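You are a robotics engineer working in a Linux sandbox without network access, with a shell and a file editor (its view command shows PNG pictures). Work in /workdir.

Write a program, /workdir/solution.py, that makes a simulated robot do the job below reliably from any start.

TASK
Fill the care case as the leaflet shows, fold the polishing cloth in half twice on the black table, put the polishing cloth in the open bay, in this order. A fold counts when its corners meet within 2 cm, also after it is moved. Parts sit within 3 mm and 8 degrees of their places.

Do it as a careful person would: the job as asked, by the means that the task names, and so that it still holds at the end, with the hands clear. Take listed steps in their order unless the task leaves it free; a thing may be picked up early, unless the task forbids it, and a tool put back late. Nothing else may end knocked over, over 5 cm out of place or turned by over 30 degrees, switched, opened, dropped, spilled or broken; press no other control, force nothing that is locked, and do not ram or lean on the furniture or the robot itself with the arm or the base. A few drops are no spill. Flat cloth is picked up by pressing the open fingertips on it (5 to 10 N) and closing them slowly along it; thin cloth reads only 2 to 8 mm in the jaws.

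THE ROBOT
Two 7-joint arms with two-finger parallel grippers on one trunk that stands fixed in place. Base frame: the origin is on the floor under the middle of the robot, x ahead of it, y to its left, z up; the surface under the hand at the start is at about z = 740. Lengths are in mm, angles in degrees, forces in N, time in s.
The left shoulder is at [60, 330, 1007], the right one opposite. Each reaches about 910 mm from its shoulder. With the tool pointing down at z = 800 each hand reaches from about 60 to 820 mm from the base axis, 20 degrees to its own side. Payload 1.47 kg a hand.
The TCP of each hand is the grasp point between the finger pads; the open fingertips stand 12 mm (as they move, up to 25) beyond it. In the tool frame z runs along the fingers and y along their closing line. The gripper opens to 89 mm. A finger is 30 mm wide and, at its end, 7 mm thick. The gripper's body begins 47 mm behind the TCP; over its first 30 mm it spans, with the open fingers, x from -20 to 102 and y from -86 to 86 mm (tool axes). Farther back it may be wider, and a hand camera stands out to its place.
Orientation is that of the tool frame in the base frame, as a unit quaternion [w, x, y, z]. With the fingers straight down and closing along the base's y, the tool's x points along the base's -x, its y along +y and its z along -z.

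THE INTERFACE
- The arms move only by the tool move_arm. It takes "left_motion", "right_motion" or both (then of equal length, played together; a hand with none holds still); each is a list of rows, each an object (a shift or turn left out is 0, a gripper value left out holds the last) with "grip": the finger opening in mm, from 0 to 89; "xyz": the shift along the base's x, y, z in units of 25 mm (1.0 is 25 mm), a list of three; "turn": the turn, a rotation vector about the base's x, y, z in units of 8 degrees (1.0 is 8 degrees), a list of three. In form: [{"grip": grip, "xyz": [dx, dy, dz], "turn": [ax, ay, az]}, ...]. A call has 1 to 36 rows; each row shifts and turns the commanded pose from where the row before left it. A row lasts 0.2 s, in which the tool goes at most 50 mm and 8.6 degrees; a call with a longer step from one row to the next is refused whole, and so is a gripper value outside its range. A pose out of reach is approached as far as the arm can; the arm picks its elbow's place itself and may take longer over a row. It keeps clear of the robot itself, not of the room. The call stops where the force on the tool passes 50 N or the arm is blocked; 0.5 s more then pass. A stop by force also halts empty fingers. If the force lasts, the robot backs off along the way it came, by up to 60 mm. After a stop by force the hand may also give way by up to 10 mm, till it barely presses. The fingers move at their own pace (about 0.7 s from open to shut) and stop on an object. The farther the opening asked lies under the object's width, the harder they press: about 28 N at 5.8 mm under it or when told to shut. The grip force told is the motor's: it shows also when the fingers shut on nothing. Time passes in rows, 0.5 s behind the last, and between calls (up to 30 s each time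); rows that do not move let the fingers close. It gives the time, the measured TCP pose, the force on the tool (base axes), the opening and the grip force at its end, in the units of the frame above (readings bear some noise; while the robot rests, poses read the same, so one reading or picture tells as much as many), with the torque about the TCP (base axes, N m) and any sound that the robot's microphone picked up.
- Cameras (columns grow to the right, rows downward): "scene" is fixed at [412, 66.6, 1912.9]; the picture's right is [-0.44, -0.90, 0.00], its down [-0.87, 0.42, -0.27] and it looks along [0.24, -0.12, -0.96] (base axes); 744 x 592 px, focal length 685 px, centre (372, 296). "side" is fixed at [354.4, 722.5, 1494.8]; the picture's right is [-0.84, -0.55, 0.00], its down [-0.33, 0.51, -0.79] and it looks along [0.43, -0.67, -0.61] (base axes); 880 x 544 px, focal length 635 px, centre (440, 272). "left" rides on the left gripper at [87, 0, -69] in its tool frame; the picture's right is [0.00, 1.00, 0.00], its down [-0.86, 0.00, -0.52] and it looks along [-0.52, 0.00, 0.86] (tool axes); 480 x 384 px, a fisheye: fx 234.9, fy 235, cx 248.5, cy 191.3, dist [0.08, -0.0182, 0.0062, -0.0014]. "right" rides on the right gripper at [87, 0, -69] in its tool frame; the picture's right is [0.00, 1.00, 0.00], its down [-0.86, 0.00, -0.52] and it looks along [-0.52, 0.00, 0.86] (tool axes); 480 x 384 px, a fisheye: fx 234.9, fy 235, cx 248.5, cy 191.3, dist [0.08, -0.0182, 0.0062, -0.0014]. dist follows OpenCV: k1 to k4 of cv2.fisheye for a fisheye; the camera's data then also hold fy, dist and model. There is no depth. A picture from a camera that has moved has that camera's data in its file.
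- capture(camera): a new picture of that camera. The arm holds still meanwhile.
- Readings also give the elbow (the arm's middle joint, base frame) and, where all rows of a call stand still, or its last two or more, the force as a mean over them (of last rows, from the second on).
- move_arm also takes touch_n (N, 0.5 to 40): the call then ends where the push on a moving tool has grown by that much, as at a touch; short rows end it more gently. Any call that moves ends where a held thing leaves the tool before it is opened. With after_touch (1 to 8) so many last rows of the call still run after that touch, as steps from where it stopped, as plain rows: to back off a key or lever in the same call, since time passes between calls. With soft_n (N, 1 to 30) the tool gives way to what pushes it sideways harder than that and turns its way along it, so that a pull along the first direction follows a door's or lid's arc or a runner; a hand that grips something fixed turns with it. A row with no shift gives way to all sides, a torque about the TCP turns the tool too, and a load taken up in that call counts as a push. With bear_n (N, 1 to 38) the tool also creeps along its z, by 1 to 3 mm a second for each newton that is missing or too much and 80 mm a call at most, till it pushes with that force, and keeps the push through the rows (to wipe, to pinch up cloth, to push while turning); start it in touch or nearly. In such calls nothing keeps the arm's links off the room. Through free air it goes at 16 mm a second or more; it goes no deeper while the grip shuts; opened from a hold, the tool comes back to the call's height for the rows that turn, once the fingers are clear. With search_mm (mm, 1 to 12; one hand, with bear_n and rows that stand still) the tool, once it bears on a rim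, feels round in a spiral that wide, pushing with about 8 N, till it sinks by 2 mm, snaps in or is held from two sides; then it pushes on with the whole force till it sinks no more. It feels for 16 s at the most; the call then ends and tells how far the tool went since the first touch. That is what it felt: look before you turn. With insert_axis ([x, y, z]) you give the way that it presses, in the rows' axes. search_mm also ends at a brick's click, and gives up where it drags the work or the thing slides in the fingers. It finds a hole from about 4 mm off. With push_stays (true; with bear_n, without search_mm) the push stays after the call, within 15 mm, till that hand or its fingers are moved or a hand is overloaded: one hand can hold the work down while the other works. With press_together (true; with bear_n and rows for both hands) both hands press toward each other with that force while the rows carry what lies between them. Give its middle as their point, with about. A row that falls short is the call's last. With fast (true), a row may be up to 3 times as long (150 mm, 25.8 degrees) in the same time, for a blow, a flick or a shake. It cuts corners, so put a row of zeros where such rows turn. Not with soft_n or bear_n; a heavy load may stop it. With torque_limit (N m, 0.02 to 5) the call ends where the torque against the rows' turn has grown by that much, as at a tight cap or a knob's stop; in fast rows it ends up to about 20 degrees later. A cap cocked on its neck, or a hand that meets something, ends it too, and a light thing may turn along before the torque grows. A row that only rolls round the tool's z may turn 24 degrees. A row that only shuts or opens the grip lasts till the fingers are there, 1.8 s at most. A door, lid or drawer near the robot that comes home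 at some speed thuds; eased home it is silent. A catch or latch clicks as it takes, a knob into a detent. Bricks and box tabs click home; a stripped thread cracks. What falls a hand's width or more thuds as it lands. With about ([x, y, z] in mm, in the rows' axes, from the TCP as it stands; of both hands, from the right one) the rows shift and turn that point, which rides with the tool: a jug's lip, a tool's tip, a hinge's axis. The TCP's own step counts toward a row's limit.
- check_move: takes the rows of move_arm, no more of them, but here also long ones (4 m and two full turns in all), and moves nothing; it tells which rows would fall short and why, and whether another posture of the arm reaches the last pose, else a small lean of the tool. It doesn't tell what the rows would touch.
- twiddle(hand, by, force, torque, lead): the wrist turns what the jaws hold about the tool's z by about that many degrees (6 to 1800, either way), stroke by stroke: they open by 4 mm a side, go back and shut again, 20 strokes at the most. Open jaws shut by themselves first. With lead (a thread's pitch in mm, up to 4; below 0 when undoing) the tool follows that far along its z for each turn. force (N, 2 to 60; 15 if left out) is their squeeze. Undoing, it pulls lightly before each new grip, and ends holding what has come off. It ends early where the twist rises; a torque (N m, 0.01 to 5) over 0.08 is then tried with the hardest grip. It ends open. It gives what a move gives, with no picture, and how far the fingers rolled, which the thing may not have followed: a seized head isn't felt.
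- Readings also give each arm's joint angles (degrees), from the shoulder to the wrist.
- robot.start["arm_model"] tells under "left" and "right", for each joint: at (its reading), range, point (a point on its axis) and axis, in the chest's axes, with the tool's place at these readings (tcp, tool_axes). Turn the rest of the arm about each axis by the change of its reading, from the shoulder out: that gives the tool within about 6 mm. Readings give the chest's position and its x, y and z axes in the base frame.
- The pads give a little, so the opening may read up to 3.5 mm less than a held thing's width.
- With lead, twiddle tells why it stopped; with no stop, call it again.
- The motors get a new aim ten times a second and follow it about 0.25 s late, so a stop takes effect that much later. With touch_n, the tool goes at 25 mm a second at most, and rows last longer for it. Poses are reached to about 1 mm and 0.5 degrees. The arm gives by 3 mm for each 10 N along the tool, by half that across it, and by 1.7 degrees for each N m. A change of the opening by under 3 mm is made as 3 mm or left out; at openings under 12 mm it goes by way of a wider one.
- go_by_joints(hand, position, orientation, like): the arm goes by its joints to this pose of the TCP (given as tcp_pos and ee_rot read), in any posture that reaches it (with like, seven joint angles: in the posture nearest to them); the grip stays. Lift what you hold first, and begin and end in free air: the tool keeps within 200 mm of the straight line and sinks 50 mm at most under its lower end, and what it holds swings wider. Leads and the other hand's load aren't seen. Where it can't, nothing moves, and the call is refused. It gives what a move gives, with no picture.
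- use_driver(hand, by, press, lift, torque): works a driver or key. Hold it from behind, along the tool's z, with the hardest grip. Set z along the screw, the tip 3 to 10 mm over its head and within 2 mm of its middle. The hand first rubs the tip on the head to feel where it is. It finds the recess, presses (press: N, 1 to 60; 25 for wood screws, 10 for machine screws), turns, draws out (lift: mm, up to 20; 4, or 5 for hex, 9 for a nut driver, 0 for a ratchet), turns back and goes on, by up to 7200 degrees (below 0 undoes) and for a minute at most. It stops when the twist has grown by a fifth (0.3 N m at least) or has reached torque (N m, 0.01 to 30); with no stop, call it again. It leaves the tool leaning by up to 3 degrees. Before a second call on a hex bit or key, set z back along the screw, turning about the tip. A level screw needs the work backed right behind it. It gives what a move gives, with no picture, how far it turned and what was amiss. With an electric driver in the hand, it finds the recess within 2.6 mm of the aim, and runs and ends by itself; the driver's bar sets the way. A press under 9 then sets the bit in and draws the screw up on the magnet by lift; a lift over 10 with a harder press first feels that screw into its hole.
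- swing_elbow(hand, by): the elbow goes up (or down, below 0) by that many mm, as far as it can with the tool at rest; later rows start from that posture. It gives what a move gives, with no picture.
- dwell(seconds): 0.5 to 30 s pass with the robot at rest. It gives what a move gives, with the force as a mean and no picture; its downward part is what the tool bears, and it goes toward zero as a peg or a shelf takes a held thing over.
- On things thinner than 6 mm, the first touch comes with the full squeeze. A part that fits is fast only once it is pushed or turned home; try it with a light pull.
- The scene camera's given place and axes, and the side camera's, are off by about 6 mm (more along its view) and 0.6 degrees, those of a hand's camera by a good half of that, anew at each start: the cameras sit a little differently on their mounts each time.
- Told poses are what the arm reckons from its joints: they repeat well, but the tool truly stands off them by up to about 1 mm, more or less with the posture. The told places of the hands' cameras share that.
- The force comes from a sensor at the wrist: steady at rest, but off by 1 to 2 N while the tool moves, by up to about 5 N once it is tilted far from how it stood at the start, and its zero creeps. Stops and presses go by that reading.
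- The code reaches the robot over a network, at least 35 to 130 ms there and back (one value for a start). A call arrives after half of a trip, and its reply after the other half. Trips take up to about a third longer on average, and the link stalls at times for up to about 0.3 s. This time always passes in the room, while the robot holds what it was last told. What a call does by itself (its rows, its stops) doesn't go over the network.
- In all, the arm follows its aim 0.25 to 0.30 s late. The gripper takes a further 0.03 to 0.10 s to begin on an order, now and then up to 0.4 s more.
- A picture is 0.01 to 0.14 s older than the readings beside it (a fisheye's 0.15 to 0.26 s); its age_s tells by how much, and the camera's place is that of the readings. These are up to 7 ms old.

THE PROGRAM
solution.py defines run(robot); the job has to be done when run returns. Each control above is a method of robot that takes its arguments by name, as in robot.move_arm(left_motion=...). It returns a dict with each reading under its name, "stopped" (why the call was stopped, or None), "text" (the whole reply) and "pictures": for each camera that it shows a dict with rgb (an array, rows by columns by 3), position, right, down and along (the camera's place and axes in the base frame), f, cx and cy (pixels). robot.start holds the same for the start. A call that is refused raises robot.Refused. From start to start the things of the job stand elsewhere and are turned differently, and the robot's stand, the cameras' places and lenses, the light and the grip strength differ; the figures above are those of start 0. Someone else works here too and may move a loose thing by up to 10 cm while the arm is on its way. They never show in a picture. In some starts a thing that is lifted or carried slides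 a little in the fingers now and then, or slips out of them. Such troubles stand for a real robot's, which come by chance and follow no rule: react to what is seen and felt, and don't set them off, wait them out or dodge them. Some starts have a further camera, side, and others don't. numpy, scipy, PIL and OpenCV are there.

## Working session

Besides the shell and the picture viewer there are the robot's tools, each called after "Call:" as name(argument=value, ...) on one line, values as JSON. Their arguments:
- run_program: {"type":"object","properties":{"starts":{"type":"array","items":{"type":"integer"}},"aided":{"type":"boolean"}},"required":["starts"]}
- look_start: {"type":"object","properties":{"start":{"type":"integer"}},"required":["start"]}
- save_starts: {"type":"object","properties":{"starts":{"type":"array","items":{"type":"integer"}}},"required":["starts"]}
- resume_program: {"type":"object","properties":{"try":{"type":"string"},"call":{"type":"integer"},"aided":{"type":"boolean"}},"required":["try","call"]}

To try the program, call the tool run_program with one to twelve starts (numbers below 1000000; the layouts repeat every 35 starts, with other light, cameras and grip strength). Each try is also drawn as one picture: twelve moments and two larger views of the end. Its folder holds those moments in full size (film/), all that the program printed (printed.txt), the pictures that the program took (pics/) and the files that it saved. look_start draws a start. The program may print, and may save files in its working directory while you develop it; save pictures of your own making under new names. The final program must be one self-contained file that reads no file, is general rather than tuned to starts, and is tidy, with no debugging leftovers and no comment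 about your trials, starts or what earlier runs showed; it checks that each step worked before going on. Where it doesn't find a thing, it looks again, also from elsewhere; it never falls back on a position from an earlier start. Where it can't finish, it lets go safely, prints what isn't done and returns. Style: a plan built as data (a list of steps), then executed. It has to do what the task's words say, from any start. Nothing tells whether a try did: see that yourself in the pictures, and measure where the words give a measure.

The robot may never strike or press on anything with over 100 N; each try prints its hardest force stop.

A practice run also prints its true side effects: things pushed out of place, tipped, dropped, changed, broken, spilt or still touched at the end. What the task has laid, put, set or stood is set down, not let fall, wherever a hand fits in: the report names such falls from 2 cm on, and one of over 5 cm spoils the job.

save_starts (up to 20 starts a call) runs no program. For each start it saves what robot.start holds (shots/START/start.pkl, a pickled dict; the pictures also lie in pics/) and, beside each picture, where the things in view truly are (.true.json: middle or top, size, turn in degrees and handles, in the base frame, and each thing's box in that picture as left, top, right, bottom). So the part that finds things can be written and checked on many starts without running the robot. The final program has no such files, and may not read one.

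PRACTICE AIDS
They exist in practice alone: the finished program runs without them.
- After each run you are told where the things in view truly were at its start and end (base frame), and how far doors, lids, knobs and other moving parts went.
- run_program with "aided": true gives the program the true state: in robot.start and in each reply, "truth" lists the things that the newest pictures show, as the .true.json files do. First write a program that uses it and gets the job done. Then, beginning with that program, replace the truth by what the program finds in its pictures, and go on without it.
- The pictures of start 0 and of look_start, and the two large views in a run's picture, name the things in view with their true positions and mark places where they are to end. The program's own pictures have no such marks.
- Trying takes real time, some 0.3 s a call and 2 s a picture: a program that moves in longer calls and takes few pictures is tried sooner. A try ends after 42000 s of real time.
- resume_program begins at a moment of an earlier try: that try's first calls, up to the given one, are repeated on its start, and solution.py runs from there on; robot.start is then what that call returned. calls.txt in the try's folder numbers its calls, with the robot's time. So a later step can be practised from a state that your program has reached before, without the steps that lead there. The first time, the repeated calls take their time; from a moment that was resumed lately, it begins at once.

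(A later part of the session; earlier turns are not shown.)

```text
        body, bench, hand, pick = self.body, self.bench, transfer.hand, transfer.pick
        start, end = body.aim[hand], transfer.put.pose
        load = (pick.placement.to_room(transfer.grip.part.skin[::5]) - start.pos) @ start.axes
        things = KDTree(np.concatenate([self.heap, *bench.things.values()]))

        def risen(pose, floor):
            return pose.raised(floor - (pose.pos + load @ pose.axes.T)[:, 2].min())

        def clear(pose):
            return (things.query(pose.pos + load @ pose.axes.T)[0].min() > 18.0
                    and bench.clearance(pose, transfer.grip.width) > 3.0)

        shares = np.linspace(0.0, 1.0, 3 + int(max(norm(end.pos - start.pos) / 25.0, abs(end.yaw - start.yaw) / 12.0)))
        for bow in (0.0, 70.0, 140.0):
            way = [start.toward(end, s).shifted([-bow * np.sin(np.pi * s), 0.0, 0.0]) for s in shares]
            floors = np.array([next((z for z in (765.0, 800.0, 828.0, 866.0) if clear(risen(p, z))), np.inf) for p in way])
            if np.isfinite(floors[1:-1]).all():
                break
        floors = ndimage.maximum_filter1d(np.minimum(floors, 866.0), 3)
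        floors = np.minimum(np.maximum.accumulate(floors), np.maximum.accumulate(floors[::-1])[::-1])
        way = [body.lifted(hand, pose, risen(pose, floor).pos[2] - pose.pos[2]) for pose, floor in zip(way, floors)]
        body.move({hand: way[0]}, speed=100.0)
        body.move({hand: way[1:]}, speed=180.0, rest=1)

    def lower(self, hand, pose, above, short=0.0):
        """Lower the held part by touch. Returns how far above the pose the hand has stopped."""
        body = self.body
        body.move({hand: pose.raised(above)}, speed=80.0)
        body.trim(hand, pose.raised(above))
        body.move({hand: pose.raised(short or -5.0)}, speed=25.0, touch_n=4.0)
        return body.measured(hand).pos[2] - pose.pos[2]

    def release(self, transfer):
        body, hand = self.body, transfer.hand
        body.set_grip(hand, [min(transfer.grip.width + LETTING_GO + 8.0 * (not transfer.into_case), OPEN)])
        self.holding = None
        top = transfer.put.placement.to_room(transfer.grip.part.skin)[:, 2].max()
        body.move({hand: body.aim[hand].raised(top + 30.0 - body.aim[hand].tip()[2])}, speed=80.0)

    def set_down(self, transfer):
        high = self.lower(transfer.hand, transfer.put.pose, 20.0)
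        self.release(transfer)
        self.note(transfer.grip.part, transfer.put.placement)
        if abs(high) < 4.0 and transfer.put.placement.tilt < 1.0:
            self.upset.discard(transfer.grip.part)

    def insert(self, transfer):
        """Look at the case once more, lower the part into its pocket, and make sure that it is down."""
        body, bench, part, put = self.body, self.bench, transfer.grip.part, transfer.put
        if not bench.follow_case(body.look("right"), 4.0):
            self.put_aside()
            bench.find_case()
            return
        goal = part.seated(bench.room.case)
        pose = min(transfer.grip.poses(goal, put.pose.yaw), key=lambda p: abs(p.yaw - put.pose.yaw))
        pose = pose.raised(transfer.pick.short)
        high = self.sink(pose, max(put.short - transfer.pick.short, 0.0))
        if high > 12.0:
            raise Trouble(f"the {part.name} does not go into its pocket")
        self.release(transfer)
        self.note(part, goal.nudged(np.array([0.0, 0.0, max(high, 0.0), 0.0, 0.0, 0.0])))
        bench.check_case()
        if abs(high) < 2.0 or self.pressed_home(part, pose):
            del self.places[part]
            bench.seated.append(part)
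            bench.note_case(bench.room.case)

    def sink(self, pose, short):
        """Lower the held part into its pocket, trying round about while it stands on the rim. Returns its height."""
        body = self.body
        rim = self.lower("right", pose, INSERT_Z - FLOOR_Z + 16.0, short)
        there, high = pose, rim
        for probe in PROBES:
            if high < max(12.0, rim - 7.0):
                break
            there = pose.shifted(at(probe @ Frame(np.zeros(2), pose.yaw).axes, 0.0))
            body.move({"right": [body.aim["right"].at_height(pose.pos[2] + rim + 2.5), there.raised(rim + 2.5)]},
                      speed=30.0, rest=1)
            body.move({"right": there.raised(short or -5.0)}, speed=20.0, touch_n=5.0)
            high = body.measured("right").pos[2] - pose.pos[2]
        if short + 2.0 < high < max(12.0, rim - 7.0):
            body.move({"right": there.raised(short or -5.0)}, speed=20.0, touch_n=10.0)
        return body.measured("right").pos[2] - pose.pos[2]

    def pressed_home(self, part, pose):
        """Press on the part's top with shut fingers, a long one at both ends. Returns whether it is down."""
        body, heights = self.body, []
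        for along in (-0.65 * part.long, 0.65 * part.long)[:1 + bool(part.long)]:
            spot = at(self.bench.room.case.to_room(np.add(part.pocket, [along, 0.0])), FLOOR_Z + part.height)
            top = Pose.by_tip(spot, pose.yaw, pose.lean)
            top = top.shifted(15.0 * min(norm(pose.lean) / 10.0, 1.0) * np.sign(top.axes[2, 0]) * top.axes[:, 0])
            self.bench.fly("right", top.raised(26.0), 0.0, rest=2)
            body.move({"right": top.raised(-7.0)}, speed=25.0, touch_n=8.0)
            heights.append(body.measured("right").pos[2] - top.pos[2])
            body.move({"right": top.raised(30.0)}, speed=80.0)
        return np.abs(heights).max() < 3.5

    def put_aside(self):
        """Stand the held part on a free spot of the table."""
        transfer = self.holding
        hand, grip, part = transfer.hand, transfer.grip, transfer.grip.part
        here = self.body.aim[hand]
        goals = [part.resting(xy, TABLE_Z, bearing(transfer.put.placement.rot.apply([1.0, 0.0, 0.0])),
                              transfer.put.placement.tilt) for xy in self.free_spots(hand, part, transfer.pick.pose.pos)]
        put = next(filter(None, (self.stance(hand, grip, goal, False) for goal in goals)), transfer.pick)
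        transfer = replace(transfer, put=put, into_case=False)
        height = CLEAR_Z + 60.0
        self.body.move({hand: [self.body.lifted(hand, p, height - p.tip()[2]) for p in (here, put.pose)]}, speed=180.0)
        self.set_down(transfer)

    def let_go(self):
        """After a trouble: set down a part that is still held, or note where it got lost, and lift the hands."""
        body, transfer = self.body, self.holding
        if transfer and self.has_hold(transfer) and not body.slipped:
            self.put_aside()
        elif transfer:
            self.lost_at, self.doubts = body.aim[transfer.hand].pos[:2], []
        self.holding = None
        for hand in HANDS:
            if body.aim[hand].tip()[2] < CLEAR_Z - 1.0:
                body.set_grip(hand, [min(body.gap(hand) + 12.0, OPEN)])
                body.rise([hand], CLEAR_Z)
```

```bash
cd /workdir && ls && wc -l src/*.py && cat b.sh && cat src/g_plan.py
```

```text
__pycache__
b.sh
build.sh
exp
pics
runs
shots
solution.py
src
start0
tools
view
   194 src/a_base.py
   254 src/b_body.py
   361 src/c_sight.py
   331 src/c_sight2.py
   135 src/d_bench.py
   442 src/e_parts.py
   562 src/f_cloth.py
    66 src/g_plan.py
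  2345 total
#!/bin/bash
cd /workdir; ./build.sh src/a_base.py src/b_body.py src/c_sight.py src/c_sight2.py src/d_bench.py src/e_parts.py src/f_cloth.py src/g_plan.py "$@"


# ---------------------------------------------------------------- the plan

@dataclass(frozen=True)
class Step:
    """Work is done until the check holds, so many times at most. Failing that, the plan goes back to an earlier step."""
    name: str
    work: callable
    check: callable
    tries: int
    let_go: callable
    back_to: str = None


def make_plan(robot):
    bench = Bench(robot)
    kit, cloth = Kit(bench), Cloth(bench)
    return bench, [
        Step("find the case", bench.find_case, lambda: bench.room is not None, 3, kit.let_go),
        Step("find the parts", kit.take_stock, lambda: bool(kit.places), 2, kit.let_go),
        *(Step(f"seat the {part.name}", partial(kit.advance, part), partial(kit.is_seated, part), 12, kit.let_go)
          for part in PARTS)]


def attempt(action, step):
    """The action's result; after a trouble the hands let go, and the result is false."""
    try:
        return action()
    except Trouble as trouble:
        print(f"{step.name}: {trouble}")
    for _ in range(2):
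        try:
            step.let_go()
            break
        except Trouble as trouble:
            print(f"{step.name}, letting go: {trouble}")
    return False


def carry_out(step):
    for _ in range(step.tries):
        if attempt(step.check, step):
            return True
        attempt(step.work, step)
    return attempt(step.check, step)


def execute(plan, returns=3):
    """Carry out the steps in their order. Returns those that are not done."""
    names, i = [step.name for step in plan], 0
    while i < len(plan):
        if carry_out(plan[i]):
            i += 1
        elif plan[i].back_to and returns:
            i, returns = names.index(plan[i].back_to), returns - 1
        else:
            break
    return names[i:]


def run(robot):
    bench, plan = make_plan(robot)
    left_over = execute(plan)
    bench.body.park()
    print("Not done: " + "; ".join(left_over) if left_over else "All done.")
```

```bash
cd /workdir && sed -n 1,420p src/f_cloth.py
```

```text
# ---------------------------------------------------------------- the cloth

CLOTH_Z = TABLE_Z + 1.0
CORNER_GAP, CORNER_FORCE, CORNER_DEPTH, CORNER_MARGIN = 44.0, 7.0, 38.0, 17.0
RIDGE_GAP, RIDGE_FORCE, RIDGE_LEAN = 44.0, 10.0, 22.0
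HANG_Z = 1050.0
FINGER_END = 7.0
ONE_LAYER = 3.3
OVERHANG, CLAMP_LEANS, CLAMP_SPACING = 21.0, (32.0, 29.0, 26.0, 23.0, 20.0, 17.0), 120.0
FLAP_FALL, LAY_HEIGHT, ARC_POWER, LAY_LEAN = 8.0, 14.0, 1.5, 20
ONE_HAND = None


@dataclass(frozen=True)
class Hold:
    """A way to pinch a corner, the hand's bearing once the cloth hangs, and the way (along x) in which it is laid."""
    pose: Pose
    yaw: float
    way: float
    cost: float


@dataclass(frozen=True)
class Grasp:
    """Holds for both hands. Where they are in each other's way, one pinches first and then leans aside."""
    holds: dict
    spacing: float
    aside: dict


def jaw_pose(lower_tip, yaw, lean, gap):
    """The pose of a hand that leans away from the robot and has its lower fingertip at a place."""
    closing = np.array([np.cos(np.radians(lean)), 0.0, np.sin(np.radians(lean))])
    return Pose.by_tip(lower_tip + closing * gap / 2, yaw, [lean, 0.0], gap).raised(FINGER_END * closing[2])


class Cloth:
    """Spreads, folds and stows the cloth."""

    def __init__(self, bench):
        self.bench, self.body = bench, bench.body
        self.sheet = None
        self.expected = None
        self.doubtful = []
        self.smoothings = []
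        self.best_cover, self.idle_rounds = 0.0, 0
        self.owed_turn = 0.0

    @cached_property
    def middle(self):
        """The middle of a free patch of table, left of the case, on which both hands can work the cloth."""
        room = self.bench.room
        first = np.array([room.near + 180.0, max(self.bench.things["case"][:, 1].max() + 235.0, 20.0)])
        places = first + np.array(list(itertools.product(range(0, 80, 10), range(0, 320, 10))))
        patch = Grid([10.0, 0.0], np.array([190.0, 215.0]), 10.0).xy.reshape(-1, 2)
        intrusion = np.maximum(-room.off_leaflet(at(places[:, None] + patch, TABLE_Z)).min(1), 0.0)
        return places[np.argmin(6.0 * intrusion + 0.3 * np.abs(places - [440.0, 0.0]).sum(1))]

    @cached_property
    def lane(self):
        """The y of the strip of table on which the halved cloth is worked: as nearly between the arms as the case allows."""
        near = self.bench.room.near
        first = max(self.bench.things["case"][:, 1].max() + 92.0, 0.0)
        for y in np.arange(first, first + 120.0, 5.0):
            poses = [Pose.by_tip([x, y - CLAMP_SPACING / 2, TABLE_Z + 10.0], -90.0, [np.interp(x - near, [0.0, 140.0], [30.0, -20.0]), 0.0])
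                     for x in np.arange(near, max(near + 200.0, 625.0), 15.0)]
            if min(self.bench.clearance(pose, 30.0) for pose in poses) > 8.0:
                break
        return y

    @property
    def bay(self):
        case = self.bench.room.case
        return Frame(case.to_room([0.0, BAY_Y]), case.yaw)

    # -- looking

    def survey(self, distance=470.0, level=TABLE_Z + 3.0):
        """Look at the whole cloth with the right hand's camera."""
        body, room = self.body, self.bench.room
        for attempt in range(4):
            if self.expected is None:
                outline, _ = find_cloth(self.bench.overlook(), room, cell=2.0)
                self.expected = self.middle if outline is None else box_around(outline)[0].xy
            body.park(["left"])
            view = body.look_from("right", body.viewpoint("right", at(self.expected, level), distance + 40.0 * attempt))
            outline, whole = find_cloth(view, room, level)
            self.expected = None if outline is None else box_around(outline)[0].xy
            if whole:
                self.sheet = Sheet(view, outline)
                return self.sheet
        raise Trouble("the cloth is not wholly in view")

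    def lies_flat(self):
        return self.survey().misfit([CLOTH, CLOTH[::-1]]) < (5.0 if self.smoothings else 11.0)

    def lies_halved(self):
        sizes = [size / [2, 1] + [-2.0, 3.0] for size in (CLOTH, CLOTH[::-1])]
        return self.survey(420.0, TABLE_Z + 4.0).misfit(sizes + [size[::-1] for size in sizes]) < 14.0

    def lies_quartered(self):
        return self.survey(300.0, TABLE_Z + 7.0).misfit([CLOTH / 2 - 2.0, CLOTH[::-1] / 2 - 2.0]) < 18.0

    def overhangs(self, layers):
        """Whether the cloth lies in the lane, with its near end standing evenly over the table's edge."""
        room, sheet = self.bench.room, self.survey(540.0 - 60.0 * layers, TABLE_Z + 1.5 * layers)
        room.near = find_near_edge(sheet.view, room, self.lane)
        ends = sheet.vertices[[0, 3]]
        lacks = OVERHANG - (room.near - ends[:, 0])
        return (not self.owed_turn and abs(sheet.cover * layers - 1.0) < 0.15 and abs(lacks.mean()) < 6.0
                and np.ptp(lacks) < 8.0 and abs(ends[:, 1].mean() - self.lane) < 12.0)

    def lies_in_bay(self):
        sheet = self.survey(300.0, TABLE_Z + 10.0)
        return sheet.cover < 0.34 and self.bay.outside(sheet.centre, BAY_HALF / 2) < 0.0

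    def clears_walls(self):
        return self.lies_in_bay() and self.bay.outside(self.sheet.outline, BAY_HALF).max() < 4.0

    # -- handling

    def rub(self, gap, stages, force):
        """Bear on the cloth while the hands go through stages, each an opening and the poses at its end."""
        poses, grips = {h: [self.body.aim[h]] for h in stages[0][1]}, [gap]
        for end_gap, ends in stages:
            begins, begin_gap = {h: p[-1] for h, p in poses.items()}, grips[-1]
            count = max(abs(end_gap - begin_gap) / 7.7, *(max(norm(p.pos[:2] - begins[h].pos[:2]) / 10.0,
                                                              abs(p.yaw - begins[h].yaw) / 5.0) for h, p in ends.items()))
            for share in np.linspace(0.0, 1.0, int(np.clip(np.ceil(count), 2, 28 // len(stages))) + 1)[1:]:
                grips.append(begin_gap + share * (end_gap - begin_gap))
                for hand, end in ends.items():
                    poses[hand].append(begins[hand].toward(end.at_height(begins[hand].pos[2]), share))
        self.body.press({h: [p.raised(tip_length(g)) for p, g in zip(way + way[-1:] * 2, grips + grips[-1:] * 2)]
                         for h, way in poses.items()}, grips + grips[-1:] * 2, force)

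    def pinch(self, poses, gap, force):
        """Press the open fingertips on the cloth, close them along it and lift a little."""
        body = self.body
        self.bench.approach(poses, gap, self.travel_height(poses))
        self.rub(gap, [(0.0, poses)], force)
        body.move({h: Pose.by_tip(p.tip(gap), p.yaw, p.lean).raised(20.0) for h, p in poses.items()}, speed=60.0, rest=2)
        if not all(self.holds(h) for h in poses):
            raise Trouble("the fingers closed without the cloth")

    def travel_height(self, poses):
        from_afar = any(norm(self.body.aim[h].pos[:2] - p.pos[:2]) > 100.0 for h, p in poses.items())
        return CLEAR_Z if from_afar else TABLE_Z + 60.0

    def holds(self, hand):
        return 0.7 < self.body.gap(hand) < 22.0

    def carry(self, ways, speed, **options):
        """Take the fingertips along ways, each a list of places with the hand's bearing there."""
        return self.body.move({h: [self.body.reaching(h, tip, yaw) for tip, yaw in way] for h, way in ways.items()},
                              speed=speed, **options)

    def carry_both(self, stations, y, yaws, speed, leans=None, **options):
        """Take both hands side by side through stations, each an x, a height and a spacing."""
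        stations = stations[:1] + [station for a, b in itertools.pairwise(stations) for station in np.linspace(a, b, 4)[1:]]
        return self.body.move({h: [self.body.reaching(h, [x, y + SIDE[h] * spacing / 2, z], yaws[h],
                                                      lean=leans[h] if leans else np.zeros(2))
                                   for x, z, spacing in stations] for h in HANDS}, speed=speed, **options)

    def let_go(self):
        """Lay down what is held of the cloth on the free patch, and lift the hands off it."""
        body = self.body
        self.expected = None
        tips = {h: body.aim[h].tip() for h in HANDS if self.holds(h)}
        try:
            if any(tip[2] > TABLE_Z + 45.0 for tip in tips.values()):
                here, there = np.mean(list(tips.values()), 0)[:2], self.middle + [60.0, 0.0]
                way = [(here, 950.0), (there - [130.0, 0.0], 950.0), (there, TABLE_Z + 20.0)]
                self.carry({h: [(at(tip[:2] + xy - here, z), body.aim[h].yaw) for xy, z in way] for h, tip in tips.items()}, 160.0)
        finally:
            if tips:
                body.set_grip(list(tips), [45.0])
        body.rise(HANDS, CLEAR_Z)

    # -- spreading it

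    def open_out(self):
        """One round toward a flat cloth: smooth it if little is amiss, else hang it by two places and lay it anew."""
        cover = self.sheet.cover
        if self.smoothings and cover > 0.86:
            self.smooth(self.smoothings.pop(0))
            return
        self.smoothings = []
        self.best_cover, self.idle_rounds = (cover, 0) if cover > self.best_cover + 0.02 else (self.best_cover, self.idle_rounds + 1)
        stuck = self.idle_rounds >= 3 and cover < 0.7
        grasp = None if stuck or self.bench.room.case.outside(self.sheet.centre, CASE_HALF) < 0.0 else self.choose_grasp()
        if grasp is None:
            self.best_cover = 0.0
            self.fetch()
            return
        poses = {h: hold.pose for h, hold in grasp.holds.items()}
        self.doubtful += [(pose.tip()[:2], 0.5) for pose in poses.values()]
        for hand, aside in grasp.aside.items():
            self.body.park([OTHER[hand]])
            self.pinch({hand: poses.pop(hand)}, CORNER_GAP, CORNER_FORCE)
            self.body.move({hand: aside})
        self.pinch(poses, CORNER_GAP, CORNER_FORCE)
        self.lay(grasp.holds, self.hang(grasp))

    def fetch(self):
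        """Pinch the cloth with one hand, wherever it lies, and lay it on the free patch."""
        room, sheet = self.bench.room, self.sheet
        in_case = room.case.outside(sheet.centre, CASE_HALF) < 0.0
        spots = at(np.linspace(sheet.centre, self.bay.xy, 4), FLOOR_Z + 1.0) if in_case else at(
            sheet.ring[::40] + [45.0 * unit(sheet.centre - xy) for xy in sheet.ring[::40]], CLOTH_Z)
        hand = "right" if in_case or sheet.centre[1] < 150.0 else "left"
        yaws = [(0, self.bay.yaw + turn) for turn in range(0, 360, 90)]
        pose = next((p for spot in spots if room.inside(spot) > 35.0
                     for p in self.bench.stances(hand, spot, yaws, CORNER_GAP)), None)
        if pose is None:
            raise Trouble("the cloth is out of reach")
        self.body.park([OTHER[hand]])
        self.pinch({hand: pose}, CORNER_GAP, CORNER_FORCE)
        way = heading(-SIDE[hand] * 90.0)
        stations = [(pose.tip(), 1080.0), (self.middle - 110.0 * way - [30.0, 0.0], 1080.0),
                    (self.middle + 70.0 * way - [30.0, 0.0], TABLE_Z + 25.0)]
        self.carry({hand: [(at(xy, z), pose.yaw) for xy, z in stations]}, 200.0)
        self.set_down([hand], way)

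    def corner_holds(self, hand, corner, way):
        """The ways to pinch a corner of a cloth that is to be laid this way, the best first.

        A ridge along the hem between the hands lets the cloth hang widest and is easily spread again.
        """
        hem, side = (heading(bearing(-corner.out) + SIDE[hand] * way * turn) for turn in (45.0, -45.0))
        turn = wrap(-SIDE[hand] * 90.0 - bearing(hem))
        out = self.body.outward(hand, self.middle + [0.0, SIDE[hand] * 130.0])
        for cost, closing, inset in ((0.0, side, CORNER_DEPTH * side + CORNER_MARGIN * hem),
                                     (0.5, hem, CORNER_DEPTH * hem + CORNER_MARGIN * side), (0.6, corner.out, -46.0 * corner.out)):
            yaws = sorted((wrap(bearing(closing) + turn + quarter) for quarter in (90.0, -90.0)), key=lambda yaw: -SIDE[hand] * yaw)
            for yaw in yaws:
                pose = next(self.bench.stances(hand, at(corner.xy + inset, CLOTH_Z), [(0, yaw - turn)], CORNER_GAP, 21), None)
                if pose and abs(pose.yaw + turn - out) < ROLL_RANGE:
                    yield Hold(pose, pose.yaw + turn, way, cost)

    def worth(self, corner):
        """A corner that was just held may be bunched, and one that felt thick is none of the cloth's own."""
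        return (corner.score + 0.1) * min((trust for xy, trust in self.doubtful if norm(corner.xy - xy) < 65.0), default=1.0)

    def kinship(self, first, second, way):
        """How likely two corners share a hem that runs clockwise (way 1) or counterclockwise from the first."""
        distance, girth = norm(first.xy - second.xy), len(self.sheet.ring)
        around = way * (first.along - second.along) % girth
        if distance < 100.0 or around > 0.55 * girth:
            return 0.0
        if distance > CLOTH.max() + 12.0 or around > CLOTH.max() + 30.0:
            return 0.15
        if np.take(self.sheet.bends, first.along - way * np.arange(around), mode="wrap").min() < -28.0:
            return 0.35
        if around < distance + 15.0:
            return np.interp(distance, CLOTH.min() - [35.0, 15.0], [0.5, 1.5])
        return 1.0

    def pairs(self):
        """Places for the left and the right hand, each pair with the way to lay the cloth and with its promise."""
        corners = sorted(self.sheet.corners(), key=self.worth, reverse=True)[:6]
        for (first, second), way in itertools.product(itertools.permutations(corners, 2), (1, -1)):
            yield self.worth(first) * self.worth(second) * self.kinship(first, second, way), first, second, way
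        for corner, way in itertools.product(corners, (1, -1)):
            for point in self.sheet.hem_points(corner, way) if corner.score > 0.3 else ():
                value = 0.8 * self.worth(corner) * self.worth(point)
                yield value, point, corner, way
                yield value, corner, point, -way

    def hanging_poses(self, holds, spacing):
        x, y = self.middle
        return {h: self.body.reaching(h, [x - 90.0 * hold.way, y + SIDE[h] * spacing / 2, HANG_Z + 10.0], hold.yaw)
                for h, hold in holds.items()}

    def arranged(self, holds, slack):
        """The least awkward grasp with these holds in which the hands keep clear of each other, and its cost."""
        body = self.body
        poses = {h: hold.pose for h, hold in holds.items()}
        spacing = float(np.clip(norm(poses["left"].tip() - poses["right"].tip()) + 0.4 * slack, 125.0, 240.0))
        ends = self.hanging_poses(holds, spacing)
        asides = [(0.0, {})] + sorted(
            ((0.1 + shift / 250.0, {h: Pose.by_tip(poses[h].tip() + [0.0, SIDE[h] * shift, 35.0], poses[h].yaw, [0.0, -SIDE[h] * 34.0])})
             for h in HANDS for shift in (0.0, 30.0, 60.0)), key=lambda aside: aside[0])
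        for cost, aside in asides:
            starts = {**poses, **aside}
            if (all(body.spans(h, pose) and self.bench.clearance(pose, 5.0) > 5.0 for h, pose in aside.items())
                    and all(body.apart({h: starts[h].toward(ends[h], share) for h in HANDS}, CORNER_GAP * (share == 0.0))
                            for share in np.linspace(0.0, 1.0, 5))):
                return cost, Grasp(holds, spacing, aside)
        return 1.0, None

    def choose_grasp(self):
        """The most promising grasp. When nothing was gained twice, a flap lies along a side: then take a side's ends."""
        best, chosen = 0.0, None
        for value, first, second, way in sorted(self.pairs(), key=lambda pair: -pair[0]):
            leftward = unit(first.xy - second.xy)[1]
            if self.idle_rounds % 3 == 2 and leftward > 0.7:
                value *= 0.3
            if value <= best or leftward < -0.6:
                continue
            slack = way * (first.along - second.along) % len(self.sheet.ring) - norm(first.xy - second.xy)
            for pair in itertools.product(self.corner_holds("left", first, way), self.corner_holds("right", second, way)):
                promise = value * np.prod([0.95 - 0.5 * hold.cost + 0.05 * way for hold in pair])
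                cost, grasp = self.arranged(dict(zip(HANDS, pair)), slack) if promise > best else (1.0, None)
                if promise * (1.0 - cost) > best:
                    best, chosen = promise * (1.0 - cost), grasp
        return chosen

    def hang(self, grasp):
        """Hang the cloth taut between the hands and return their spacing."""
        body = self.body
        poses = self.hanging_poses(grasp.holds, grasp.spacing)
        body.move({h: [body.lifted(h, body.aim[h], 70.0), poses[h]] for h in HANDS})
        body.move(self.hanging_poses(grasp.holds, CLOTH.max()), speed=25.0, touch_n=2.0)
        if not all(self.holds(h) for h in HANDS):
            raise Trouble("a corner left the fingers")
        return norm(body.aim["left"].tip() - body.aim["right"].tip()) - 4.0

    def lay(self, holds, spacing):
        """Lay the hanging cloth by drawing it along the table; a last step back lays the held hem outward."""
        x, y = self.middle
        way = holds["left"].way
        yaws = {h: holds[h].yaw for h in HANDS}
        begin, end = x - 90.0 * way, x + 85.0 if way > 0 else self.bench.room.near + 90.0
        start = next((s for s in begin - way * np.arange(135.0 if way > 0 else 95.0, 0.0, -5.0) if all(self.body.spans(
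            h, self.body.reaching(h, [s, y + SIDE[h] * spacing / 2, HANG_Z], yaws[h])) for h in HANDS)), begin)
        slope = [(begin, HANG_Z + 10.0), (start, HANG_Z), (start + way * 25.0, 995.0), (end - way * 70.0, 822.0), (end, TABLE_Z + 44.0)]
        self.carry_both([(s, z, spacing) for s, z in slope], y, yaws, 200.0)
        self.carry_both([(end - way * 38.0, TABLE_Z + 9.0, spacing)], y, yaws, 80.0)
        self.set_down(HANDS, np.array([way, 0.0]))
        self.smoothings = [way, -way, way]

    def set_down(self, hands, way):
        """Spread the pinched ridges under light pressure, then draw the cloth on a little, which takes the slack out."""
        body = self.body
        self.doubtful = [(body.aim[h].tip()[:2] + 50.0 * way, 0.6 if body.gap(h) < ONE_LAYER else 0.2) for h in hands]
        body.move({h: body.lifted(h, body.aim[h], TABLE_Z + 6.0 - body.aim[h].tip()[2]) for h in hands}, speed=80.0)
        closings = {h: heading(body.aim[h].yaw + 90.0) for h in hands}
        spread = {h: body.aim[h].shifted(at(c * (c @ way) * CORNER_GAP / 2, 0.0)) for h, c in closings.items()}
        drawn = {h: p.shifted(at(34.0 * way + [0.0, SIDE[h] * 5.0], 0.0)) for h, p in spread.items()}
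        stages = [poses for poses in (spread, drawn) if all(body.spans(h, p, -4.0) for h, p in poses.items())]
        self.rub(0.0, [(CORNER_GAP, poses) for poses in stages or [{h: body.aim[h] for h in hands}]], 4.0)
        body.rise(hands, TABLE_Z + 80.0)
        self.expected = self.middle

    def smooth(self, way):
        """Press on the two far or the two near corners and draw them outward, which takes the slack out."""
        tips = self.sheet.tips
        ends, backs = (tips[[1, 2]], tips[[0, 3]]) if way > 0 else (tips[[0, 3]], tips[[1, 2]])
        spots = at(ends + [20.0 * unit(self.sheet.centre - tip) for tip in ends], CLOTH_Z)
        ways = at([unit(unit(tip - back) + 0.35 * unit(tip - other)) for tip, other, back in zip(ends, ends[::-1], backs)], 0.0)
        for length, yaw in itertools.product((28.0, 20.0, 12.0), (60.0, 100.0, 10.0)):
            pulled = {h: self.body.reaching(h, spot + length * out + [0.0, 0.0, 25.0], SIDE[h] * yaw).raised(-25.0)
                      for h, spot, out in zip(HANDS, spots, ways)}
            if (ends[:, 0].min() + way * length > self.bench.room.near + 8.0
                    and min(self.bench.clearance(pose, 0.0) for pose in pulled.values()) > 3.0):
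                self.bench.approach({h: pulled[h].shifted(-length * out) for h, out in zip(HANDS, ways)}, 0.0)
                self.rub(0.0, [(0.0, pulled)], 3.0)
                self.body.rise(HANDS, TABLE_Z + 60.0)
                return

    # -- folding it

    def halve(self):
        """Pinch the cloth's cross line at both ends, lift it so that the halves hang together, and lay it down."""
        body = self.body
        tips, depth = self.sheet.tips, self.sheet.sides[[0, 2]].mean()
        depth = CLOTH[np.argmin(np.abs(CLOTH - depth - 2.0))]
        middles = tips[:2].mean(0) - tips[2:].mean(0)
        square = across(self.sheet.vertices[1:3].mean(0) - self.sheet.vertices[[0, 3]].mean(0))
        line, spacing = 0.3 * unit(middles) + 0.7 * unit(square), norm(middles) - 32.0
        options = [self.bench.stances(h, at(tips.mean(0) + SIDE[h] * unit(line) * spacing / 2, CLOTH_Z),
                                      [(0, bearing(line)), (0, bearing(-line))], RIDGE_GAP) for h in HANDS]
        pairs = sorted(itertools.product(*(itertools.islice(o, 20) for o in options)),
                       key=lambda pair: sum(norm(p.lean) ** 2 for p in pair))
        poses = next((dict(zip(HANDS, p)) for p in pairs if body.apart(dict(zip(HANDS, p)), RIDGE_GAP)), None)
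        if poses is None:
            raise Trouble("the hands do not fit at the cloth's cross line")
        self.smoothings, self.best_cover = [1, -1], 0.0
        self.pinch(poses, RIDGE_GAP, RIDGE_FORCE)
        x, y = self.middle
        leg, end = depth / 2 - 15.0, x - 70.0
        yaws = {h: poses[h].yaw + 90.0 - bearing(line) for h in HANDS}
        leans = {h: poses[h].lean + [RIDGE_LEAN, 0.0] for h in HANDS}

        def follow(stations, **options):
            self.carry_both([(end + s, TABLE_Z + z, spacing) for s, z in stations], y, yaws, 120.0, leans, **options)

        body.move({h: body.lifted(h, body.aim[h], leg + 5.0) for h in HANDS}, speed=120.0)
        follow([(215.0, leg + 25.0)], rest=2)
        follow([(200.0, leg + 2.0), (155.0, leg - 12.0), (110.0, leg - 42.0), (60.0, leg - 85.0), (15.0, 14.0), (0.0, 12.0)])
        body.set_grip(HANDS, [26.0])
        follow([(-18.0, 20.0), (-48.0, 22.0), (-55.0, 80.0)])
        self.expected, self.owed_turn = np.array([end + 45.0, y]), 90.0
        self.doubtful = []

    def slide(self, here, there, offsets, level=CLOTH_Z):
        """Slide the folded cloth from one frame to another under the open fingertips, both equally low all the way."""
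        body = self.body
        for lean, hand, offset in itertools.product(sorted(range(-18, 19, 6), key=abs), ("right", "left"), offsets):
            turns = 360.0 * round((body.outward(hand, here.xy) - offset - (here.yaw + there.yaw) / 2) / 360.0)
            start, end = (Pose.by_tip(at(frame.xy, level), frame.yaw + offset + turns, lean * heading(frame.yaw + offset), OPEN)
                          for frame in (here, there))
            if all(body.reaches(hand, pose) and body.spans(hand, pose.raised(25.0)) and self.bench.clearance(pose, OPEN) > 3.0
                   for pose in (start, start.toward(end, 0.5), end)):
                body.park([OTHER[hand]])
                self.bench.approach({hand: start}, OPEN)
                self.rub(OPEN, [(OPEN, {hand: end})], 4.0)
                body.rise([hand], level + 60.0)
                self.expected = there.xy
                return
        raise Trouble("the folded cloth is out of reach")

    def slide_to_edge(self, layers):
        """First turn the folded cloth, wholly on the table; then push its end out over the table's edge."""
        near, corners = self.bench.room.near, self.sheet.vertices
        here = Frame(corners.mean(0), bearing(corners[0] - corners[3]) - 90.0)
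        if self.owed_turn:
            reach = norm(corners[0] - corners[2]) / 2
```

```bash
cd /workdir && sed -n 420,570p src/f_cloth.py
```

```text
            reach = norm(corners[0] - corners[2]) / 2
            y = max(self.lane, self.bench.things["case"][:, 1].max() + reach + 8.0)
            there = Frame(np.array([near + reach + 5.0, y]), self.owed_turn + 5.0)
        else:
            there = Frame(np.array([near - OVERHANG + norm(corners[[0, 3]].mean(0) - here.xy), self.lane]), 0.0)
        lengthwise = (0.0, 180.0) if self.owed_turn else (90.0, -90.0)
        self.slide(here, there, lengthwise if layers == 2 else (-45.0, 45.0, -135.0, 135.0), CLOTH_Z + layers)
        self.owed_turn = 0.0

    def clamp_paths(self, grips, lean):
        """The poses and openings with which hands, each at a y and with a bearing, get at the overhanging end.

        The lower finger goes down before the end and comes up under it; then the upper one closes on it.
        """
        near = self.bench.room.near
        depth = min(32.0, OPEN * np.sin(np.radians(lean)) - 7.0)
        back = max(OVERHANG - depth * np.tan(np.radians(lean)), 5.0)
        stages = [*((-OVERHANG - 10.0, z, OPEN) for z in (6.0, -depth / 2, -depth)), (-back - 8.0, -depth, OPEN),
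                  *np.linspace([-back, -depth, OPEN], [-5.0, 0.0, 57.0], 5),
                  *((-2.0, 0.0, gap) for gap in np.linspace(50.0, 15.0, 6)), (-3.0, 2.0, 7.0), (-4.0, 4.0, 0.0), (-4.0, 4.0, 0.0)]
        return ({h: [Pose.by_tip([near + 30.0, y, CLEAR_Z], yaw, [12.0, 0.0])]
                 + [jaw_pose(np.array([near + x, y, TABLE_Z + z]), yaw, lean, gap) for x, z, gap in stages]
                 for h, (y, yaw) in grips.items()}, [gap for _, _, gap in stages])

    def clamp_lean(self, grips):
        """How far the hands can lean at the table's edge, close as it is to the trunk; zero if not far enough."""
        return next((lean for lean in CLAMP_LEANS if self.body.could(
            {h: [path[k] for k in (0, 1, 3, 5, -1)] for h, path in self.clamp_paths(grips, lean)[0].items()})), 0.0)

    def clamp(self, choices):
        """Clamp the overhanging end by its faces with that choice of grips which can lean most; return it and its lean."""
        body = self.body
        body.rise(HANDS, CLEAR_Z)
        lean, choice = max(((self.clamp_lean(grips), k) for k, grips in enumerate(choices)), key=lambda pair: min(pair[0], 29.0))
        if not lean:
            raise Trouble("the table's edge is too close to the trunk")
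        paths, gaps = self.clamp_paths(choices[choice], lean)
        body.move({h: path[0] for h, path in paths.items()}, grip=OPEN)
        body.move({h: path[1] for h, path in paths.items()}, speed=160.0)
        body.work({h: path[1:10] for h, path in paths.items()}, gaps[:9])
        body.work({h: path[10:] for h, path in paths.items()}, gaps[9:])
        return choice, lean

    def unclamp(self, hands, way):
        """Open a little and draw the fingers out from under the cloth's end, which falls flat that way."""
        body = self.body
        body.set_grip(hands, [26.0])
        body.move({h: [body.aim[h].shifted(at(along * way, up)) for along, up in ((20.0, 10.0), (24.0, 48.0))] for h in hands}, speed=80.0)
        body.rise(hands, CLEAR_Z)

    def quarter(self):
        """Clamp the halved cloth's near end, with both hands where they fit, and carry it over onto the far end."""
        body, corners = self.body, self.sheet.vertices
        y, width = corners[[0, 3], 1].mean(), corners[0, 1] - corners[3, 1]
        lengths = corners[1:3, 0] - corners[[0, 3], 0]
        choices = [{h: (y + SIDE[h] * CLAMP_SPACING / 2, SIDE[h] * 90.0) for h in HANDS}, {"right": (y + 15.0, 90.0)}]
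        if ONE_HAND is not None: choices = [{"right": (y + ONE_HAND, 90.0)}]
        choice, lean = self.clamp(choices)
        grips = choices[choice]

        def poses(stations):
            """Each station is an x, a height, a lean, a shift along y, and by how much the left corner leads."""
            return {h: [Pose.by_tip([x + lead * (place - y) / width, place + aside, TABLE_Z + z],
                                    yaw - np.degrees(lead / width), [lean, 0.0]) for x, z, lean, aside, lead in stations]
                    for h, (place, yaw) in grips.items()}

        height = lengths.mean() / 2 - OVERHANG + 8.0
        start = self.bench.room.near - 4.0 - np.clip(corners[1:3, 0].mean() - 600.0 + 0.5 * y, 6.0, height - 44.0)
        body.move(poses([(start, 8.0, min(lean, 20.0), 0.0, 0.0)]), speed=60.0, rest=2)
        if not all(self.holds(h) for h in grips):
            raise Trouble("the fingers closed without the cloth")
        top = start + height - 10.0
        body.move(poses([(start + 22.0, 32.0, 14.0, 0.0, 0.0), (top, height, 3.0, 0.0, 0.0)]), speed=100.0, rest=2)
        far = self.far_end(top + 40.0)
        left, right = 2.0 * far[:, 0] - start - lengths - FLAP_FALL
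        goal, aside, lead = (left + right) / 2, far[:, 1].mean() - y, left - right
        lean = next((-lean for lean in range(LAY_LEAN, -20, -2)
                     if all(body.spans(h, way[0]) for h, way in poses([(goal + 24.0, 62.0, -lean, aside, lead)]).items())), 20.0)
        angles = np.linspace(0.0, np.pi / 2, 9)[1:]
        body.move(poses([(top + on * (goal - top), LAY_HEIGHT + up * (height - LAY_HEIGHT), 3.0 + on * (lean - 3.0),
                          min(3.0 * on, 1.0) * aside, on * lead)
                         for on, up in np.abs([np.sin(angles), np.cos(angles)]).T ** (2.0 / ARC_POWER)]), speed=80.0)
        self.unclamp(list(grips), heading(0.0))
        self.expected, self.owed_turn = far.mean(0) - [75.0, 0.0], 180.0

    def far_end(self, beyond):
        """The left and right corner of the end that lies on the table, as seen by the right hand that holds the other end."""
        view = self.body.look("right")
        outline, _ = find_cloth(view, self.bench.room, TABLE_Z + 3.0)
        if outline is None or (outline[:, 0] > beyond).sum() < 200:
            raise Trouble("the cloth's far end is not in view")
        return Sheet(view, outline[outline[:, 0] > beyond]).vertices[1:3]

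    # -- stowing it

    def landings(self, aside):
        """The best way to draw the cloth over a wall into the bay with the camera to either side, the better one first.

        Each is the hand's bearing at the table's edge, the way in which it draws, and its poses on that way.
        """
        body, options = self.body, []
        slope = [(-200.0, RIM_Z + 160.0), (-190.0, RIM_Z + 100.0), (-150.0, RIM_Z + 35.0), (-105.0, RIM_Z - 5.0),
                 (-60.0, FLOOR_Z + 14.0), (0.0, FLOOR_Z + 13.0)]
        for turn, side, lean in itertools.product((0.0, 90.0, 180.0), (90.0, -90.0), range(-15, 26, 5)):
            way = heading(self.bay.yaw + turn)
            tip = at(self.bay.xy + 44.0 * way + aside * across(-way), FLOOR_Z + 13.0)
            out = body.outward("right", tip)
            yaw = out + wrap(bearing(-way) + side - out)
            last = body.reaching("right", tip + [0.0, 0.0, 30.0], yaw, lean=-lean * way).raised(-30.0)
            path = [body.lifted("right", last.shifted(at(along * way, 0.0)), z - tip[2]) for along, z in slope]
            if (abs(yaw - out) < ROLL_RANGE and last.lean @ heading(out) < 26.0 and all(body.spans("right", pose) for pose in path)
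                    and min(self.bench.clearance(pose, 5.0) for pose in path) > 3.0
                    and min(self.bench.clearance(pose, 26.0) for pose in (last, last.shifted(at(20.0 * way, 10.0)))) > 3.0):
                options.append((abs(last.lean @ way + 22.0) + abs(last.lean @ across(way)) + abs(yaw - side) / 40.0, side, way, path))
        if not options:
            raise Trouble("the hand does not fit into the bay")
        options.sort(key=lambda option: option[0])
        return [next(option[1:] for option in options if option[1] == side) for side in dict.fromkeys(option[1] for option in options)]

    def stow(self):
        """Clamp the folded cloth by its loose corners, draw it over the case's wall into the bay and leave it there."""
        body, corners = self.body, self.sheet.vertices
        y = corners[3, 1] + 35.0
        self.bench.check_case()
        landings = self.landings(y - corners[[0, 3], 1].mean())
        side, way, path = landings[self.clamp([{"right": (y, side)} for side, _, _ in landings])[0]]
        body.move({"right": Pose.by_tip(body.aim["right"].tip() + [90.0, 0.0, 135.0], side, [12.0, 0.0])}, speed=120.0, rest=2)
        if not self.holds("right"):
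            raise Trouble("the fingers closed without the cloth")
        lifted = body.aim["right"].raised(RIM_Z + 220.0 - body.aim["right"].tip()[2])
        above = body.reaching("right", at(self.bay.xy, RIM_Z + 220.0), path[0].yaw)
        body.move({"right": [lifted, above, path[0]]}, speed=160.0)
        body.move({"right": path[1:]}, speed=80.0)
        if not self.holds("right"):
            raise Trouble("the cloth left the fingers")
        self.unclamp(["right"], way)
        self.expected = self.bay.xy

    def centre_in_bay(self):
        """Slide the cloth to the bay's middle, square to its walls."""
        here = self.sheet.frame
        there = Frame(self.bay.xy, here.yaw + wrap(self.bay.yaw - here.yaw, 90.0))
        self.slide(here, there, (-45.0, 45.0, -135.0, 135.0), FLOOR_Z + 8.0)
```

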